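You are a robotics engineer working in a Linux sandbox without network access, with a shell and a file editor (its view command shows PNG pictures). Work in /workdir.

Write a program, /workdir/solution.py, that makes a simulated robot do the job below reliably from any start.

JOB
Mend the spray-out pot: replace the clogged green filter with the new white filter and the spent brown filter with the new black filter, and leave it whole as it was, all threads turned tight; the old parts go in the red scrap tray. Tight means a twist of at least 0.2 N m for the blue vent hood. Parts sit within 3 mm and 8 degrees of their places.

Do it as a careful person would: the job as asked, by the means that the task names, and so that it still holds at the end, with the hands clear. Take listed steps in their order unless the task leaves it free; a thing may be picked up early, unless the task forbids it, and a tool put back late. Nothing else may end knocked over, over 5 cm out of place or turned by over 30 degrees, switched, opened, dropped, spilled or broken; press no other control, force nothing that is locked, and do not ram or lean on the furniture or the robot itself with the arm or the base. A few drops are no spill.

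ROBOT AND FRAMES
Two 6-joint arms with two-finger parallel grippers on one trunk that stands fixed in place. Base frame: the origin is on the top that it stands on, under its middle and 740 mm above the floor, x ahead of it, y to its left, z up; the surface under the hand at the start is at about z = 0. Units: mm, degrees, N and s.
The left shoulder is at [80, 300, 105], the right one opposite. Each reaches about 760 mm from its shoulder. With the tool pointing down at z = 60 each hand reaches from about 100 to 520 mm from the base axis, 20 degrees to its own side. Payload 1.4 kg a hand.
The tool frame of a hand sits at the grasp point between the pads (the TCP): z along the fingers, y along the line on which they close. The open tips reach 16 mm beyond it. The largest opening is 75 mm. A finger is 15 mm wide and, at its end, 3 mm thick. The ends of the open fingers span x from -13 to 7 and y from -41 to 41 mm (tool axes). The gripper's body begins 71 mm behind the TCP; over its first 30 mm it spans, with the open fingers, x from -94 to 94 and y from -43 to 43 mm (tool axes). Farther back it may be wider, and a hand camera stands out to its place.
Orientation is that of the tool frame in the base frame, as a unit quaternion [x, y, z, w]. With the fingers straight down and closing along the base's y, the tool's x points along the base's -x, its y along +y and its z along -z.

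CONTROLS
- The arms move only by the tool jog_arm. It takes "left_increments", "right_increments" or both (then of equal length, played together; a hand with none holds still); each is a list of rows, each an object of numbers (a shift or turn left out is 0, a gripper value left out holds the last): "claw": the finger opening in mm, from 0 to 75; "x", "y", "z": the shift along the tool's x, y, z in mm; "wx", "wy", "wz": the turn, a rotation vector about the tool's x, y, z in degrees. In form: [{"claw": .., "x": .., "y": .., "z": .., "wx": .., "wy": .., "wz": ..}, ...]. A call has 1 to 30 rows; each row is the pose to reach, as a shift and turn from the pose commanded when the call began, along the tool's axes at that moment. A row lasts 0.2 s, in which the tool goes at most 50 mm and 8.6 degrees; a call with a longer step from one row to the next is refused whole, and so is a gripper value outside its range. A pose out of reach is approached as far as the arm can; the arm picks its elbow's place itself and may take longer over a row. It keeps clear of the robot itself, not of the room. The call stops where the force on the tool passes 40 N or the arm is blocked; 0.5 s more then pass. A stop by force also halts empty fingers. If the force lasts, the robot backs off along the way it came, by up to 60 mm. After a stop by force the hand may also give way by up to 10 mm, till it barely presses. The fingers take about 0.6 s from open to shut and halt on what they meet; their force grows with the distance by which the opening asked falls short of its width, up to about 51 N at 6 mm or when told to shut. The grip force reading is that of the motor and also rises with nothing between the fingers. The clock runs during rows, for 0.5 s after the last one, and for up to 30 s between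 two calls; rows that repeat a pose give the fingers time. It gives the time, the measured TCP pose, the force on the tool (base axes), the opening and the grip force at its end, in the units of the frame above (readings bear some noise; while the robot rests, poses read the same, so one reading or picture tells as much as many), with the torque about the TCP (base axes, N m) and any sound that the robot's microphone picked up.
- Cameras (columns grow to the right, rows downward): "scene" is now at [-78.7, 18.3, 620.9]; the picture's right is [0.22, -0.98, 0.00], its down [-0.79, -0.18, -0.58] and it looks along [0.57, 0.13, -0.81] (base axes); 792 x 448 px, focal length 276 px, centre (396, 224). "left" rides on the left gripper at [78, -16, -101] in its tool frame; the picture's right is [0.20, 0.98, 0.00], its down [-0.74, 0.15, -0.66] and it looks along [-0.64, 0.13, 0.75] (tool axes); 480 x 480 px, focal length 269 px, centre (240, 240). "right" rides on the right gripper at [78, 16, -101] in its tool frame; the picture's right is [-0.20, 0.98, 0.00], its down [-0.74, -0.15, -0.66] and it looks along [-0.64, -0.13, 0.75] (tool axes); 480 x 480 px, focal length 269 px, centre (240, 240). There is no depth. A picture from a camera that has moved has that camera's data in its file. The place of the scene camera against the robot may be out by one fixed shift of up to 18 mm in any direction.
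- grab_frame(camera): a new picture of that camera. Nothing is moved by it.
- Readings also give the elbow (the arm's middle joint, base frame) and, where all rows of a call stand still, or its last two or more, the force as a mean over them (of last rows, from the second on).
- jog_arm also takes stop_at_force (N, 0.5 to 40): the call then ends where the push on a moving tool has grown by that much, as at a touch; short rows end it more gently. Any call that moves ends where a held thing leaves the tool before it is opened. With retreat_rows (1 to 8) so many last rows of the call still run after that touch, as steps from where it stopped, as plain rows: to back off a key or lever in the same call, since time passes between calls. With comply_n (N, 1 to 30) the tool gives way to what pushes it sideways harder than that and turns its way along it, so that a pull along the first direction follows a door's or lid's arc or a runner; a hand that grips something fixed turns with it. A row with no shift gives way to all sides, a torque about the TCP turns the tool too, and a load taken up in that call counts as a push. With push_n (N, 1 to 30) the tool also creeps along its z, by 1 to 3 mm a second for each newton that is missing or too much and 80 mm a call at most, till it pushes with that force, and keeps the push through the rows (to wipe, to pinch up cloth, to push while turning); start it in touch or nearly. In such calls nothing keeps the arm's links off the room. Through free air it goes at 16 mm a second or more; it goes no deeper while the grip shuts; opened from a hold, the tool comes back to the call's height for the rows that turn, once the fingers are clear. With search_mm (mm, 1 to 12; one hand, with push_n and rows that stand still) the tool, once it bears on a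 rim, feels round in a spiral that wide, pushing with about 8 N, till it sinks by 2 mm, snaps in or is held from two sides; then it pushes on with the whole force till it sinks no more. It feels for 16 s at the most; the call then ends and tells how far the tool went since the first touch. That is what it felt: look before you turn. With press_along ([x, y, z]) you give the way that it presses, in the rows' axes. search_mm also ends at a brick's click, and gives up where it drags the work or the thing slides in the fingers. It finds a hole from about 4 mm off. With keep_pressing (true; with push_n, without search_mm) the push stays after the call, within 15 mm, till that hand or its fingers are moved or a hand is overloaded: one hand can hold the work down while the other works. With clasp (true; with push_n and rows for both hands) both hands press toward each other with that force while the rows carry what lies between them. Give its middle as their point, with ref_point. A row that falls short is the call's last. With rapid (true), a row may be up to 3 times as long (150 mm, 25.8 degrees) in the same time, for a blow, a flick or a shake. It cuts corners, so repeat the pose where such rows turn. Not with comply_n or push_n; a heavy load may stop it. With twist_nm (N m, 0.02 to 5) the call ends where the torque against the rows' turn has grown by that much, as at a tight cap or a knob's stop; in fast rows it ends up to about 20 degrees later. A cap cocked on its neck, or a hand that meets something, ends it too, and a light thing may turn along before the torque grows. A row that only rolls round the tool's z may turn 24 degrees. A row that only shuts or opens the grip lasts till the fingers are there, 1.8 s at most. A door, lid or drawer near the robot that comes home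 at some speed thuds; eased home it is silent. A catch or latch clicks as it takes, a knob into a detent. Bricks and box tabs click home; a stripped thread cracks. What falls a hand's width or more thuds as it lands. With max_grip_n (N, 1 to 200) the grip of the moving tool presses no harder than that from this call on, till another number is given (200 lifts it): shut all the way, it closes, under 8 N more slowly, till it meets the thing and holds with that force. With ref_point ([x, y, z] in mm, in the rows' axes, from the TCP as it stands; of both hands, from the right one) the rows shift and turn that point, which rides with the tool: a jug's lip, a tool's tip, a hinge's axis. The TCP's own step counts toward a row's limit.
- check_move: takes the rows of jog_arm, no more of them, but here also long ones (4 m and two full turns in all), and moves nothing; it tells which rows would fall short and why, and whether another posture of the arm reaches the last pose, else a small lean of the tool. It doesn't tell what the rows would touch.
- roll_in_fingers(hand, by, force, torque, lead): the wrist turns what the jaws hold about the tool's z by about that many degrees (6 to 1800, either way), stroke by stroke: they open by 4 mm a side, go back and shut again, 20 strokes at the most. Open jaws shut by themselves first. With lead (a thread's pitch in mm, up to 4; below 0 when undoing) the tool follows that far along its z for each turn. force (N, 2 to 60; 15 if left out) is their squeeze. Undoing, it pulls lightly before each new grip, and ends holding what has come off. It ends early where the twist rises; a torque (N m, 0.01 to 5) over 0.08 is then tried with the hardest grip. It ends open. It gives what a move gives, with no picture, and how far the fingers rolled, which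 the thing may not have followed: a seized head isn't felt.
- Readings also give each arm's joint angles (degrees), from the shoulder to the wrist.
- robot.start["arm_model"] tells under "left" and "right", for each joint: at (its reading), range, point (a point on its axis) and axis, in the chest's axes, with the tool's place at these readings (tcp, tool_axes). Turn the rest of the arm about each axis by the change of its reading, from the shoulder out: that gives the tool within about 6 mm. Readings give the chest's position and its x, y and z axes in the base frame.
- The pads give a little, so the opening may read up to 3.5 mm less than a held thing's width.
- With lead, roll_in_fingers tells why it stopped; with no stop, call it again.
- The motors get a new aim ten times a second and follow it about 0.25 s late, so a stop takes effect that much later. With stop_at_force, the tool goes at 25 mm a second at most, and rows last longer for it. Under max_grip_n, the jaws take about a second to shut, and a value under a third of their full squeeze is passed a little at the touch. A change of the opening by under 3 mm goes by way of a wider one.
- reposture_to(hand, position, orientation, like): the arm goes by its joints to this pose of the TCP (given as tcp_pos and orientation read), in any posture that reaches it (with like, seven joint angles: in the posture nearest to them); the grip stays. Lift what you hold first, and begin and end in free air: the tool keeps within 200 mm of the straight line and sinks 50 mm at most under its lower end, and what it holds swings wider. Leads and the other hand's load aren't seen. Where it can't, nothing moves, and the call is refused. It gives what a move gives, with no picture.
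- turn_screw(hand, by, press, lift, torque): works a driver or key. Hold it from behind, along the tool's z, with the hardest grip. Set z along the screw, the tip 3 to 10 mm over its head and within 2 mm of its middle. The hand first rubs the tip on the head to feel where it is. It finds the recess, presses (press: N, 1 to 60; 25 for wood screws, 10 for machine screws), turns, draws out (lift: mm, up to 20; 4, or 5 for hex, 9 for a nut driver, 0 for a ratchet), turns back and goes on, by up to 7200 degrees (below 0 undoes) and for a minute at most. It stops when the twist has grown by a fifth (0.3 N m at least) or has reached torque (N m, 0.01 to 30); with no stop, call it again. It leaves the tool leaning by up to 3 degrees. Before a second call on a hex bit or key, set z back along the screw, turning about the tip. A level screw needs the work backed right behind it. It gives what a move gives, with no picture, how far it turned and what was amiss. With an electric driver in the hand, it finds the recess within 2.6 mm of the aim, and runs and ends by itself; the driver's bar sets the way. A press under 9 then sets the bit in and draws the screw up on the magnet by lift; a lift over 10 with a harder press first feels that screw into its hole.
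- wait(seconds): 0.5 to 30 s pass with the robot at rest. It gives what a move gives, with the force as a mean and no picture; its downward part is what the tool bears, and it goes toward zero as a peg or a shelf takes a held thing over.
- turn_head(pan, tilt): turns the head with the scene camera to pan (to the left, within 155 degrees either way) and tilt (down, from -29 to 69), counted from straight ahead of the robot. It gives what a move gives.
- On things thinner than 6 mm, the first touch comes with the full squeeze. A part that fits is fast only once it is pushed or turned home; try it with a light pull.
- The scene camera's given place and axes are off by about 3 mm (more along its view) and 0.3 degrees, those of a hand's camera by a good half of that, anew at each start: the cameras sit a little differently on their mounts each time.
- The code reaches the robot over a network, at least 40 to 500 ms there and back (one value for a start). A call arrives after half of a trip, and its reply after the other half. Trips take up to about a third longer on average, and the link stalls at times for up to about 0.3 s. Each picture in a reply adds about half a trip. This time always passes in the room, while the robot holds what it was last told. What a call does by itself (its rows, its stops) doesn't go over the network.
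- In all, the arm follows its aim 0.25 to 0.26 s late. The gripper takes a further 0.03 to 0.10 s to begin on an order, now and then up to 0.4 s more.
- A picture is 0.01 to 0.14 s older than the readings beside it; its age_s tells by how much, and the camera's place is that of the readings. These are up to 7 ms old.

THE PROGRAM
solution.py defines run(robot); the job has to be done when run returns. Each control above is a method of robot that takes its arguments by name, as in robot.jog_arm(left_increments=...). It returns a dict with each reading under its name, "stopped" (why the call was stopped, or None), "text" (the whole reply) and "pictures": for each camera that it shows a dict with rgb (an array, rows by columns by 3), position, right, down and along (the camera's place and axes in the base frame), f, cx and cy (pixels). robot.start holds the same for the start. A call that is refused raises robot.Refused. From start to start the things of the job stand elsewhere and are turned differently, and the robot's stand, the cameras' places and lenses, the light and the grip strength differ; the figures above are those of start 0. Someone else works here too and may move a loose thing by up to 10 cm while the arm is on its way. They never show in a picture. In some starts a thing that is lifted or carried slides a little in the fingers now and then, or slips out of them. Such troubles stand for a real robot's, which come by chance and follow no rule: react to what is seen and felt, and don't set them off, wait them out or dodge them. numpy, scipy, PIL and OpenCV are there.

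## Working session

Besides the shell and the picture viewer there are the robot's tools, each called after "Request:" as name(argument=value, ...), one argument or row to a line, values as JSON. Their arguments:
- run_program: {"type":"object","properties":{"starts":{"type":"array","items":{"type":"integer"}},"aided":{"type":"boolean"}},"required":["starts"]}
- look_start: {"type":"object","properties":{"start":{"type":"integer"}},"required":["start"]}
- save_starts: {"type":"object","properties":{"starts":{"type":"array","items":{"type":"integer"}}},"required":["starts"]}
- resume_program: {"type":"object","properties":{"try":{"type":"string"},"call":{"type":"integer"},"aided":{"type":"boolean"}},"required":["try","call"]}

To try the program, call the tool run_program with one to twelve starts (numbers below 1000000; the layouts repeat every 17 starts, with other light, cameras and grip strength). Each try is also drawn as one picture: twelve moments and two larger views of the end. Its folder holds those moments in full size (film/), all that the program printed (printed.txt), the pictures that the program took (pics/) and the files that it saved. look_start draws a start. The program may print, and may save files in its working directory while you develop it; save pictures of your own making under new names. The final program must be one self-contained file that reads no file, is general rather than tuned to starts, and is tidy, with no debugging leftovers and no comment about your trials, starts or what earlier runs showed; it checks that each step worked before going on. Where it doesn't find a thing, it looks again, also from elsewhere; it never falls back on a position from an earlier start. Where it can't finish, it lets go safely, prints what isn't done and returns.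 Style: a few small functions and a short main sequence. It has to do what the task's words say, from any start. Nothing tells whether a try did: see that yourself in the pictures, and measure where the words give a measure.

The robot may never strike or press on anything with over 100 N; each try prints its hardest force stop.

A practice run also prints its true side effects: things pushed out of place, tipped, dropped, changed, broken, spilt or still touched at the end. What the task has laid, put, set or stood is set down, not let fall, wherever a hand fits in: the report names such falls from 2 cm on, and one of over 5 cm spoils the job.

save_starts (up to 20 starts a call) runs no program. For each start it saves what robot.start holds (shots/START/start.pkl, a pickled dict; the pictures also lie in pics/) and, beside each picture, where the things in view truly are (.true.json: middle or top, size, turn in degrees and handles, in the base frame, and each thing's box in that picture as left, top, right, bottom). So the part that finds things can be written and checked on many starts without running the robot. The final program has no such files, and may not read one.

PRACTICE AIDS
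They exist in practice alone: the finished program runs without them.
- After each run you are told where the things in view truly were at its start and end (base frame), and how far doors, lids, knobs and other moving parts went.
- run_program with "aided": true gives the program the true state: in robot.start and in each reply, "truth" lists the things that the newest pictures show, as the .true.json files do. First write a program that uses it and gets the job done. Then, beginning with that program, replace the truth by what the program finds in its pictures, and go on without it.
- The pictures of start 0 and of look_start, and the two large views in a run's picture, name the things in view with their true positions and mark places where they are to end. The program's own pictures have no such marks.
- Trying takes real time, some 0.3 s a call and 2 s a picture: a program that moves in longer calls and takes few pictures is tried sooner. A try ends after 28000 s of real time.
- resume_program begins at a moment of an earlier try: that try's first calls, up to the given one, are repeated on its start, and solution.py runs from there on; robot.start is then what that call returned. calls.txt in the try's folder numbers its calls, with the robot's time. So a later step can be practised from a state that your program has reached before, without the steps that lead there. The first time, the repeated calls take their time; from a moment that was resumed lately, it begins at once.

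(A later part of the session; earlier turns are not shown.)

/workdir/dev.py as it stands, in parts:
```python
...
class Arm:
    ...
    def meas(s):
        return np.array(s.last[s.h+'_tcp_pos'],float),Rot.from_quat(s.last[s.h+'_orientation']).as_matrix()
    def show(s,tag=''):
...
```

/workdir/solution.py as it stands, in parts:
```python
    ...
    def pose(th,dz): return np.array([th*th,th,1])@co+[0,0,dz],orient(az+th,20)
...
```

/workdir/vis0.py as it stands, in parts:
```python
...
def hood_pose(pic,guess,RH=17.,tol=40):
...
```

View /workdir/pics/z.png

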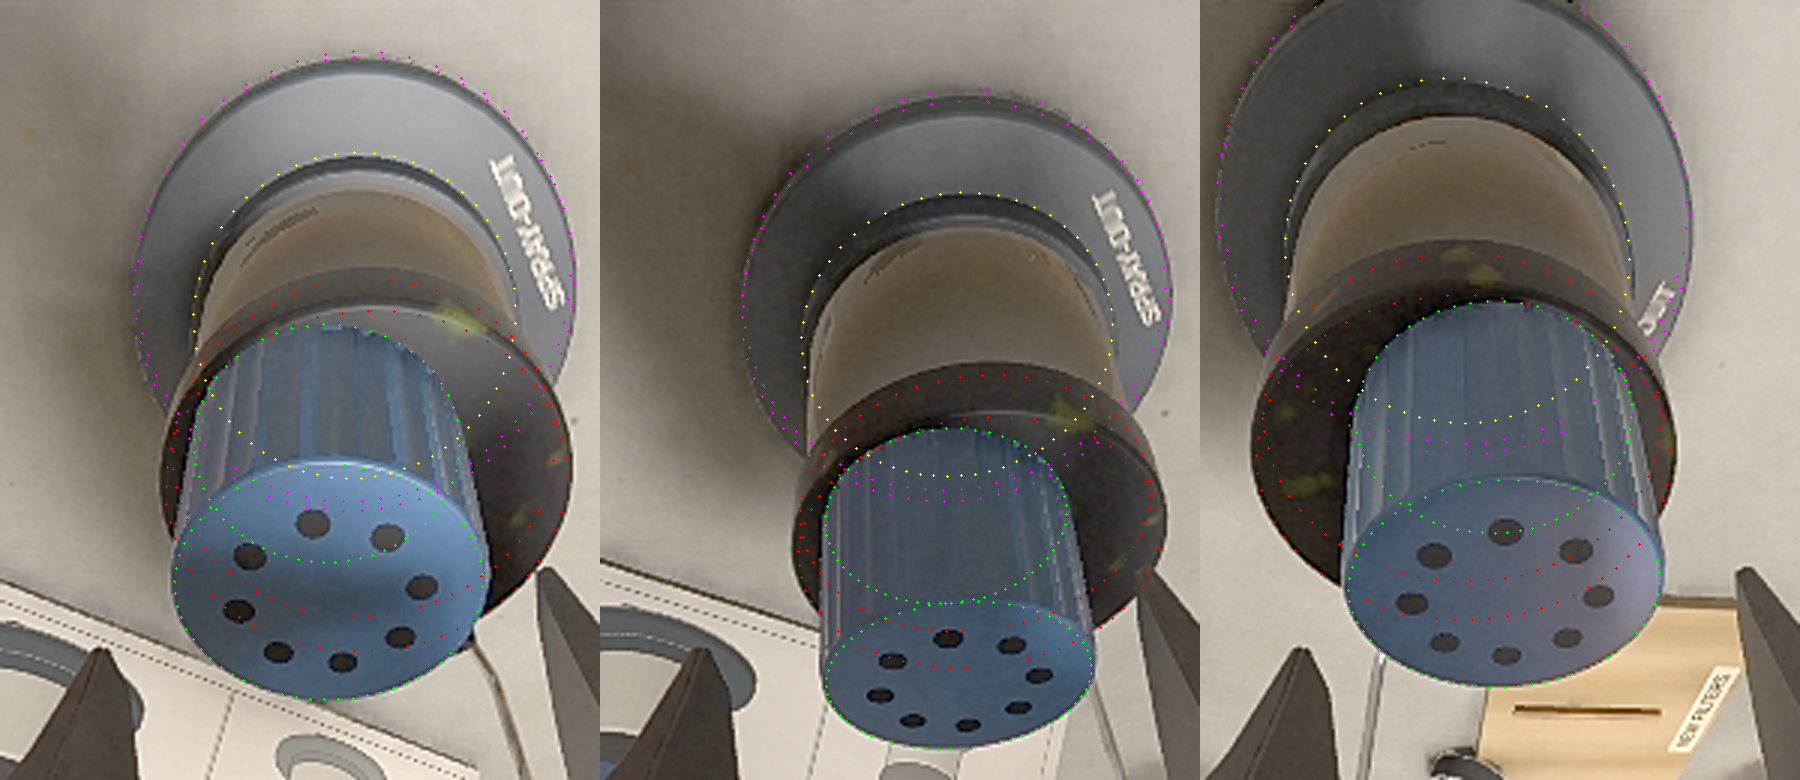

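```bash
cd /workdir; cat > v1.py <<'E'
import cv2
import numpy as np
from scipy import ndimage as ndi
from scipy.spatial.transform import Rotation
UP = np.array([0.0, 0.0, 1.0])
def frame(p=(0, 0, 0), rotvec=(0, 0, 0)):
    T = np.eye(4)
    T[:3, :3] = Rotation.from_rotvec(rotvec, degrees=True).as_matrix()
    T[:3, 3] = p
    return T
def apply(T, P):
    return np.asarray(P, float) @ T[:3, :3].T + T[:3, 3]
inv=np.linalg.inv
def unit(v):
    return v / (np.linalg.norm(v, axis=-1, keepdims=True) + 1e-9)
class View:
    def __init__(self, pic):
        axes = Rotation.from_matrix(np.array([pic['right'], pic['down'], pic['along']]).T)
        self.pose = frame(pic['position'], axes.as_rotvec(degrees=True))
        self.f, self.centre = pic['f'], np.array([pic['cx'], pic['cy']]) - 0.5
        self.rgb = cv2.GaussianBlur(pic['rgb'].astype(np.float32), (0, 0), 0.6)
        self.grey = self.rgb.mean(axis=2)
        self.free = np.zeros(self.grey.shape, np.uint8); self.free[3:-3, 3:-3] = 1
    def project(self, P):
        c = apply(inv(self.pose), P)
        return c[..., :2] / np.maximum(c[..., 2:], 1) * self.f + self.centre
    def sample(self, image, uv):
        flat = uv.reshape(-1, 2).astype(np.float32)
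        pad=(-len(flat))%256
        flat=np.r_[flat,np.zeros((pad,2),np.float32)].reshape(-1,256,2)
        out = cv2.remap(image, flat, None, cv2.INTER_LINEAR)
        return out.reshape((-1,)+image.shape[2:])[:uv.size//2].reshape(uv.shape[:-1] + image.shape[2:])
def outline(shape, eye):
    drums, rings, sides = shape
    pts, outs, kinds, ids = [], [], [], []
    for i,(x, r, z, kind) in enumerate(rings):
        a = np.linspace(0, 2*np.pi, int(np.clip(2.5*r, 24, 80)), endpoint=False)
        radial = np.c_[np.cos(a), np.sin(a), 0*a]
        pts.append([x, 0, z] + r*radial); outs.append(np.cross(UP, radial)); kinds += [kind]*len(a); ids+=[i]*len(a)
    for i,(x, r, z0, z1, kind) in enumerate(sides):
        d = eye[:2] - [x, 0]
        for s in (1, -1):
            a = np.arctan2(d[1], d[0]) + s*np.arccos(min(r/np.hypot(*d), 1))
            z = np.linspace(z0, z1, 8)[1:-1]
            pts.append(np.c_[0*z + x + r*np.cos(a), 0*z + r*np.sin(a), z]); outs.append(np.tile(s*UP, (6, 1))); kinds += [kind]*6; ids+=[len(rings)+i]*6
    P, D, K, I = np.vstack(pts), np.vstack(outs), np.array(kinds), np.array(ids)
    seen = np.ones(len(P), bool)
    ray = eye - P
    for x, r, z0, z1 in drums:
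        t = np.sort((np.array([z0 + .4, z1 - .4]) - P[:, 2:]) / ray[:, 2:], axis=1).clip(0, 1)
        q = P[:, :2] - [x, 0]
        near = np.clip(-(q*ray[:, :2]).sum(1) / (ray[:, :2]**2).sum(1), t[:, 0], t[:, 1])
        seen &= (t[:, 1] <= t[:, 0]) | (np.linalg.norm(q + near[:, None]*ray[:, :2], axis=1) > r - .4)
    return P[seen], D[seen], K[seen], I[seen]
STEP,DARK,BRIGHT,LINE=0,1,2,3
def trace(view, shape, T):
    P, D, K, I = outline(shape, apply(inv(T), view.pose[:3, 3]))
    uv = view.project(apply(T, P))
    t = unit(view.project(apply(T, P + D)) - uv)
    n = np.c_[-t[:, 1], t[:, 0]]
    return P, uv, n, K, I
def response(view, uv, n, K, reach):
    s = np.arange(-reach - 2, reach + 2.1, .5)
    g = view.sample(view.grey, uv[..., None, :] + s[:, None]*n[:, None])
    mid = slice(4, -4)
    step = g[..., 6:-2] - g[..., 2:-6]
    line = np.minimum(g[..., mid] - g[..., :-8], g[..., mid] - g[..., 8:])
    k = K[:, None]
    r = np.where(k == STEP, abs(step), np.where(k == DARK, step, np.where(k == BRIGHT, -step, line)))
    return s[mid], r / (g.mean(axis=-1, keepdims=True) + 10)
def measure(view, uv, n, K, reach):
    s, r = response(view, uv, n, K, reach+.5)
    peak = (r[:, 1:-1] >= r[:, :-2]) & (r[:, 1:-1] >= r[:, 2:])
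    j = 1 + np.argmax(peak * np.sqrt(np.clip(r[:, 1:-1], 0, None)) * np.exp(-.5*(s[1:-1]/reach)**2), axis=1)
    a, b, c = (r[np.arange(len(r)), j + k] for k in (-1, 0, 1))
    off = s[j] + .25*np.clip((c - a)/np.maximum(2*b - a - c, 1e-6), -1, 1)
    return off, np.clip((b - .03)/.15, 0, 1) * (b >= np.maximum(a, c))
def nudge(T, x):
    out = frame(rotvec=x[3:]) @ T
    out[:3, 3] = T[:3, 3] + x[:3]
    return out
def fit(view, shape, T0, sigma, reaches=(6, 4, 3, 2, 1.5, 1.5)):
    x = np.zeros(6); sigma=np.array(sigma,float)
    for reach in reaches:
        T = nudge(T0, x)
        P, uv, n, K, I = trace(view, shape, T)
        ok = view.sample(view.free, uv) > 0
        if ok.sum() < 20: return T, 0
        P, uv, n, K = P[ok], uv[ok], n[ok], K[ok]
        off, w = measure(view, uv, n, K, reach)
        J = np.stack([((view.project(apply(nudge(T0, x + d), P)) - uv)*n).sum(1)/.1 for d in .1*np.eye(6)], 1)
        dx = np.zeros(6)
        for _ in range(4):
            ww = w/(1 + ((off - J@dx)/(.25*reach))**2) * .5
            dx = np.linalg.solve(J.T@(ww[:, None]*J) + np.diag(sigma**-2), J.T@(ww*off) - x/sigma**2)
        x += dx
    return nudge(T0, x), float(np.mean(w*np.exp(-((off - J@dx)/.7)**2)))
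def draw(view, shape, T, box, S=3, im=None):
    if im is None: im=cv2.resize((255*(view.rgb[box[1]:box[3],box[0]:box[2],::-1]/255.)**.6).astype(np.uint8),None,fx=S,fy=S,interpolation=cv2.INTER_CUBIC)
    P,uv,n,K,I=trace(view,shape,T); off,w=measure(view,uv,n,K,1.5); ok=view.sample(view.free, uv) > 0
    for u,o,ww,k in zip(uv,off,w,ok):
        if k: cv2.circle(im,tuple(map(int,(u+.5-box[:2])*S)),1,(0,255,0) if ww>.3 and abs(o)<.8 else (0,0,255),-1)
    return im
E
cat > geo.py <<'E'
from v1 import *
from vis0 import hood_pose
import pickle
np.set_printoptions(precision=2,suppress=True,linewidth=200)
D=[]
for run,hood,yaw,h0 in (('003_start0',[283,-34,144],-112,.5),('003_start17',[283,-34,144],-112,.5),('003_start1',[341,-6,144],-51,16.5)):
    L=pickle.load(open(f'runs/{run}/log.pkl','rb'))
    for k in (0,1,2,3,5,7,8,9,10,11,12):
        pic=L[k]['pictures']['right']; x,rms,n=hood_pose(pic,np.array(hood))
        T=frame(x[:3],np.degrees([x[3],x[4],0]))@frame([0,0,0],[0,0,yaw+np.degrees(x[5])%45-h0])
        D.append((View(pic),T))
rings=[[-17,47.5,-47,STEP],[-17,47.5,-62,STEP],[-17,65,-144,STEP],[-17,65,-137,STEP],[-17,46,-135,STEP],[-17,44,-122,STEP],[0,28,0,STEP],[0,29,-46,STEP]]
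for it in range(6):
    drums=[(0,28.5,-46,0),(-17,47.5,-62,-46),(-17,43,-124,-62),(-17,45,-137,-122),(-17,65,-144,-137)]
    A={i:[] for i in range(len(rings))}
    for v,T in D:
        P,uv,n,K,I=trace(v,(drums,rings,[]),T); off,w=measure(v,uv,n,K,3 if it<3 else 1.5); w*=v.sample(v.free,uv)
        for i in A:
            m=I==i; rad=unit(P[m]-[rings[i][0],0,rings[i][2]])
            J=np.stack([((v.project(apply(T,P[m]+.1*d))-uv[m])*n[m]).sum(1)/.1 for d in (np.array([1,0,0]),rad,UP)],1)
            A[i].append(np.c_[J,off[m],w[m]])
    for i in A:
        M=np.vstack(A[i]); J,o,w=M[:,:3],M[:,3],M[:,4]; dx=np.zeros(3)
        for _ in range(5):
            ww=w/(1+((o-J@dx)/.5)**2); dx=np.linalg.solve(J.T@(ww[:,None]*J)+np.eye(3)*.1,J.T@(ww*o))
        for k in range(3): rings[i][k]+=dx[k]
        if it==5: print(np.array(rings[i][:3])+[0,0,144],'inl %.2f'%np.mean(w*(abs(o-J@dx)<.6)),len(o))
cv2.imwrite('pics/z.png',np.hstack([draw(v,(drums,rings,[]),T,[130,0,330,260],2.5) for v,T in (D[2],D[16],D[31])]))
E
python3 geo.py
```

```text
[-17.1   47.81  95.28] inl 0.73 1322
[-16.98  47.87  82.33] inl 0.69 1136
[-17.09  66.27   9.37] inl 0.35 1654
[-17.1   66.2    9.62] inl 0.35 1651
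[-17.11  46.98   9.7 ] inl 0.37 1338
[-15.84  44.24  23.71] inl 0.34 1239
[ -0.08  28.74 143.34] inl 0.75 2343
[ 0.05 29.48 98.95] inl 0.59 1244
```

```bash
cd /workdir; cat > geo2.py <<'E'
from v1 import *
import pickle
np.set_printoptions(precision=2,suppress=True,linewidth=200)
L=pickle.load(open('runs/007_start0/log.pkl','rb'))
drums=[(0,8,106,140),(0,24,98,106),(-17,48,82,97),(-17,43,22,82),(-17,47,10,23),(-17,66,0,10)]
rings=[(-17,47.8,95.3,STEP),(-17,47.9,82.3,STEP),(-17,66.2,9.6,STEP),(-17,66,0,STEP),(-17,47,9.7,STEP),(-17,44.2,23.7,STEP)]
sides=[(-17,48,82,96,STEP)]
ims=[];out=[]
for k in (8,9,10,11,12):
    v=View(L[k]['pictures']['right']); T=frame([296,-25,3],[0,0,-100])@frame()
    T=nudge(T@frame([0,0,100]),np.array([0,0,0,1.5,0,0]))
    sh=([(x,r,a-100,b-100) for x,r,a,b in drums],[(x,r,z-100,k) for x,r,z,k in rings],[(x,r,a-100,b-100,k) for x,r,a,b,k in sides]+[(0,8,8,38,STEP)])
    T,s=fit(v,sh,T,[5,5,5,2,2,3],(8,6,4,3,2,1.5,1.5)); print(T[:3,3],T[:3,2]*57.3,np.degrees(np.arctan2(T[1,0],T[0,0])),s)
    T=T@frame([0,0,-100])
    # unwrap the post's near side
    eye=apply(inv(T),v.pose[:3,3]); d=unit(eye*[1,1,0]); t=np.cross(UP,d)
    z=np.arange(150,90,-.1); y=np.arange(-14,14,.1)
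    P=y[None,:,None]*t+z[:,None,None]*UP+np.sqrt(np.clip(64-y**2,0,None))[None,:,None]*d
    im=v.sample(v.rgb,v.project(apply(T,P))); im=(255*(im[...,::-1]/160).clip(0,1)**.6).astype(np.uint8).copy()
    for zz in range(100,150,5): cv2.line(im,(0,(150-zz)*10),(25,(150-zz)*10),(0,255,255)); cv2.putText(im,str(zz),(0,(150-zz)*10-2),0,.35,(0,255,255))
    for yy in (-8,0,8): cv2.line(im,(140+yy*10,0),(140+yy*10,30),(0,255,255))
    out.append(im)
    sh=(drums,rings+[(0,6,140,0),(0,24,106,0)],sides+[(0,8,108,138,0)])
    ims.append(draw(v,sh,T,[140,0,340,260],1.4))
cv2.imwrite('pics/z.png',np.vstack([np.hstack(out),np.hstack(ims)]))
E
python3 geo2.py
```

```text
[298.04 -24.54 102.69] [-0.29 -1.72 57.27] -99.29345235560395 0.5791172466684523
[297.13 -25.29 101.77] [ 0.25 -1.82 57.27] -99.57892781188934 0.5263681723099525
[297.38 -25.68 104.23] [-0.45 -1.71 57.27] -99.89156222590316 0.5674895467511099
[296.44 -21.21  93.78] [ 1.17 -0.88 57.28] -100.04726873279735 0.33794481581649155
[296.82 -26.81 105.55] [-0.97 -0.52 57.29] -99.42211355210537 0.6691906391988094
```

View /workdir/pics/z.png

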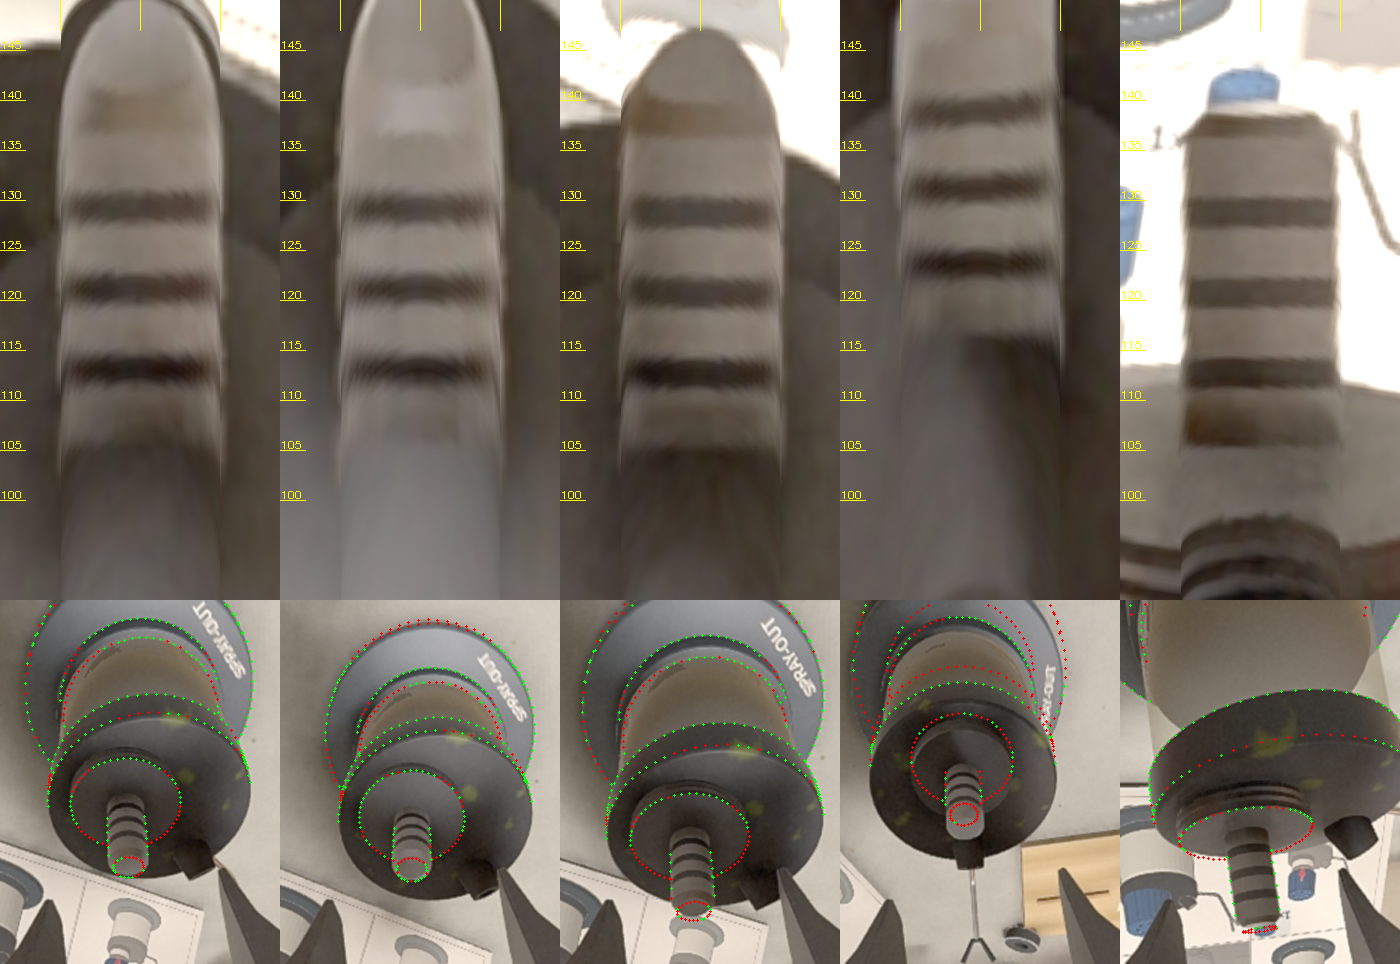

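```bash
cd /workdir; python3 - <<'E'
from v1 import *
import pickle
np.set_printoptions(precision=1,suppress=True,linewidth=200)
# mean picture in the right camera (left one mirrored), aligned by plain averaging of clean backgrounds
s=pickle.load(open('shots/2/start.pkl','rb')); pic=s['pictures']['right']
im=(255*(pic['rgb'][170:400,30:470,::-1]/160.).clip(0,1)**.6).astype(np.uint8)
im=cv2.resize(im,None,fx=3.5,fy=3.5,interpolation=cv2.INTER_CUBIC)
for x in range(40,470,20): cv2.line(im,(int((x+.5-30)*3.5),0),(int((x+.5-30)*3.5),12),(0,255,255)); cv2.putText(im,str(x),(int((x-30)*3.5)-12,25),0,.4,(0,0,255))
for y in range(180,400,20): cv2.line(im,(0,int((y+.5-170)*3.5)),(12,int((y+.5-170)*3.5)),(0,255,255)); cv2.putText(im,str(y),(14,int((y-170)*3.5)+5),0,.4,(0,0,255))
cv2.imwrite('pics/z.png',im)
g=cv2.GaussianBlur(pic['rgb'].mean(2),(0,0),.7)
for y in (194,196,200,205,210,218,220,224,230,240,250,260,280,300,320,340):
    d=np.gradient(g[y]); idx=[x for x in range(40,460) if abs(d[x])>3.5 and abs(d[x])>=abs(d[x-1]) and abs(d[x])>abs(d[x+1])]
    print(y,[(x,int(d[x])) for x in idx])
from scipy.spatial.transform import Rotation as Ro
for h in ('left','right'):
    Ts=[]
    for i in range(17):
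        s=pickle.load(open(f'shots/{i}/start.pkl','rb'))
        T=frame(s[h+'_tcp_pos'],Ro.from_quat(s[h+'_orientation']).as_rotvec(degrees=True)); Ts.append(inv(T)@View(s['pictures'][h]).pose)
    print(np.round(np.mean(Ts,0),4).tolist())
E
```

```text
194 [(97, -4), (311, -30), (321, 28), (391, 14)]
196 [(99, -4), (312, -30), (322, 25), (348, -3), (390, 15)]
200 [(96, -3), (102, -4), (312, -31), (326, 27), (354, -3), (359, -3), (389, 15)]
205 [(105, -4), (312, -35), (330, 29), (350, -3), (359, -3), (387, 13)]
210 [(109, -6), (312, -31), (334, 26), (353, -3), (385, 13)]
218 [(115, -6), (160, -5), (168, 5), (314, -35), (341, 17), (351, -3), (382, 14)]
220 [(116, -6), (159, -5), (169, 4), (314, -35), (342, 14), (350, -3), (379, -3), (382, 12)]
224 [(119, -7), (157, -5), (315, -35), (347, 8), (380, 8)]
230 [(120, -4), (123, -4), (153, -4), (316, -36)]
240 [(130, -6), (175, 4), (258, 3), (318, -32)]
250 [(137, -5), (176, 4), (251, 4), (320, -28)]
260 [(132, -6), (177, 5), (251, 3), (322, -25)]
280 [(114, -11), (179, 6), (326, -23), (423, 11)]
300 [(96, -8), (129, -4), (331, -33), (365, 3), (449, 20)]
320 [(79, -9), (120, -5), (133, -4), (335, -31), (368, -11), (371, 9), (381, 6)]
340 [(65, -11), (112, -4), (183, 14), (340, -34), (364, -11), (367, 9), (385, 11), (457, 17)]
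[[0.2027, -0.739, -0.6425, 77.6337], [0.9792, 0.1526, 0.1335, -15.9491], [-0.0006, -0.6562, 0.7546, -101.2979], [0.0, 0.0, 0.0, 1.0]]
[[-0.202, -0.739, -0.6428, 77.8166], [0.9794, -0.1517, -0.1334, 16.1666], [0.0011, -0.6565, 0.7544, -100.7798], [0.0, 0.0, 0.0, 1.0]]
```

View /workdir/pics/z.png

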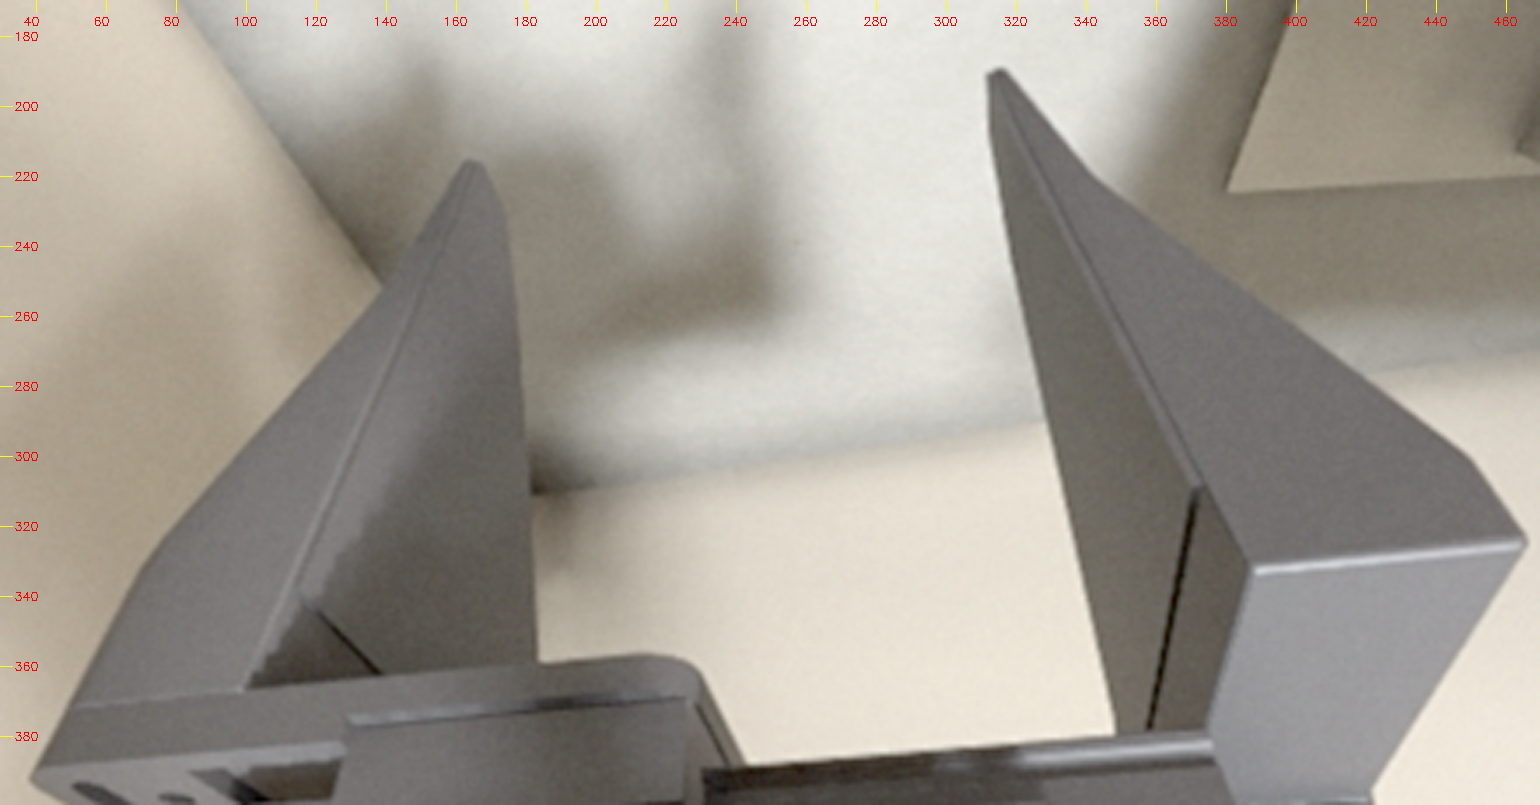

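```bash
cd /workdir; cat > geo3.py <<'E'
from v1 import *
import pickle
from scipy.optimize import least_squares
from scipy.spatial.transform import Rotation as Ro
np.set_printoptions(precision=1,suppress=True,linewidth=200)
def mount(h):
    s=1 if h=='right' else -1
    T=np.eye(4); T[:3,:3]=Ro.from_matrix([[-.2023*s,-.739,-.6426],[.9793,-.152*s,-.1334*s],[.0008*s,-.6563,.7545]]).as_matrix(); T[:3,3]=[77.7,16*s,-101]; return T
V=[]
for i in range(17):
    s=pickle.load(open(f'shots/{i}/start.pkl','rb'))
    for h in ('right','left'):
        v=View(s['pictures'][h]); v.pose=mount(h); V.append(v)
v=V[4]
px={'B0':((174.5,232),(312.5,206)),'F0':((166.5,216.5),(312,190.5)),'O0':((163,216),(317,189.5)),'O1':((146,243),(341,220)),'O2':((75,325),(449,299))}
G={}
for k,(a,b) in px.items():
    r=least_squares(lambda x:np.r_[v.project(np.array([x[0],-x[1]+x[3]*0,x[2]]))-a,v.project(np.array(x[:3]))-b],[0,40,0,0.]); G[k]=r.x[:3]-[0,37.5,0]; print(k,G[k],r.fun)
r=least_squares(lambda x:v.project(np.array([x[0],-37.5,x[1]]))-[182.5,350],[0,0.]); print(r.x)
X=np.array([[r.x[0],0,r.x[1]],G['B0']*[1,0,1],G['F0']*[1,0,1],G['O0'],G['O1'],G['O2']])
def pts(X):
    P=[];D=[]
    for a,b,n in zip(X[:-1],X[1:],(12,4,2,5,12)):
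        t=(np.arange(n)+.5)/n; P.append(a+t[:,None]*(b-a)); D.append(np.tile(unit(b-a),(n,1)))
    P=np.vstack(P)+[0,37.5,0]; D=np.vstack(D)
    return np.vstack([P,P*[1,-1,1]]),np.vstack([D,D*[1,-1,1]])
sh=np.zeros((len(V),3)); X0=X.copy()
for reach in (8,6,4,3,2,1.5,1.5,1.5):
    M=[]
    for v,d in zip(V,sh):
        P,D=pts(X); uv=v.project(P+d); t=unit(v.project(P+d+D)-uv); n=np.c_[-t[:,1],t[:,0]]
        n[len(n)//2:]*=-1
        off,w=measure(v,uv,-n,np.full(len(uv),DARK),reach); M.append((uv-n*off[:,None],n,w))
    def f(x):
        Xx=x[:18].reshape(6,3); s=x[18:].reshape(-1,3); P,_=pts(Xx)
        return np.r_[np.concatenate([((v.project(P+d)-m[0])*m[1]).sum(1)*m[2]**.5 for v,d,m in zip(V,s,M)]),(Xx-X0).ravel()*(.3 if reach<4 else 3),Xx[:3,1]*100,s.mean(0)*100,s.ravel()*.1]
    r=least_squares(f,np.r_[X.ravel(),sh.ravel()],loss='soft_l1',f_scale=.3,max_nfev=6); X=r.x[:18].reshape(6,3); sh=r.x[18:].reshape(-1,3)
    print(reach,np.median(abs(r.fun[:len(V)*70])).round(2),np.mean([m[2].mean() for m in M]).round(2))
print(X); print(sh.std(0)); print(sh.T); print(np.array([m[2].mean() for m in M]))
E
python3 geo3.py
```

```text
B0 [-3.3 -1.4  9.6] [-0.3 -1.6  0.2  1.5]
F0 [ 7.6 -1.9  7.6] [-0.1 -0.4  0.1  0.4]
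O0 [6.7 0.8 9.5] [ 0.   0.1 -0.  -0.1]
O1 [ 2.2  7.  -7.4] [ 0.6  4.1 -0.6 -3.7]
O2 [ -9.4  33.7 -42.7] [ 1.1  9.5 -0.9 -7.9]
[-42.1 -36.7]
8 0.94 0.84
6 0.43 0.9
4 0.3 0.87
3 0.24 0.86
2 0.2 0.84
1.5 0.18 0.82
1.5 0.17 0.82
1.5 0.17 0.82
[[-44.5   0.7 -34.6]
 [ -6.9   0.   14.5]
 [  5.6  -0.   15.2]
 [  7.1   2.1  14.1]
 [  7.7   6.6 -13.4]
 [ -4.6  31.7 -46.1]]
[1.4 1.1 1.5]
[[-2.9  0.1 -2.7  0.7 -2.5  0.1  0.2  1.3 -1.   1.1  0.7  0.1  0.7 -1.1 -0.4 -1.6 -0.4  0.3  0.5 -0.2  0.3 -3.  -0.1 -0.9  1.4  0.9 -1.2  0.7  1.6  1.6 -0.4  0.6  3.2  2.1]
 [-2.1  0.7  2.   0.1 -0.9 -0.9 -1.4  1.6 -1.5 -0.1 -0.3 -0.3  1.3  0.6  0.9 -0.2 -1.  -2.4  0.5 -0.4 -2.2 -0.3  1.4 -0.4  0.8 -0.1  0.8  0.6  2.2 -0.8 -0.4  0.9 -0.7  0.1]
 [ 1.2 -0.   1.5 -3.1 -0.6  0.7  2.  -1.9  1.2  1.6 -1.   2.3 -1.1  0.9  1.   1.7 -1.4 -1.7 -2.4  1.9  2.8  0.2  0.   1.   0.   0.6 -0.1 -0.4 -1.8  0.9 -1.  -3.2 -0.5 -1.4]]
[0.8 0.9 0.9 0.9 0.7 0.8 0.9 0.9 0.8 0.9 0.8 0.9 0.8 0.7 0.9 0.9 0.7 0.8 0.8 0.9 0.8 0.9 0.4 0.8 0.7 0.9 0.9 0.9 0.8 0.9 0.9 0.9 0.8 0.9]
```

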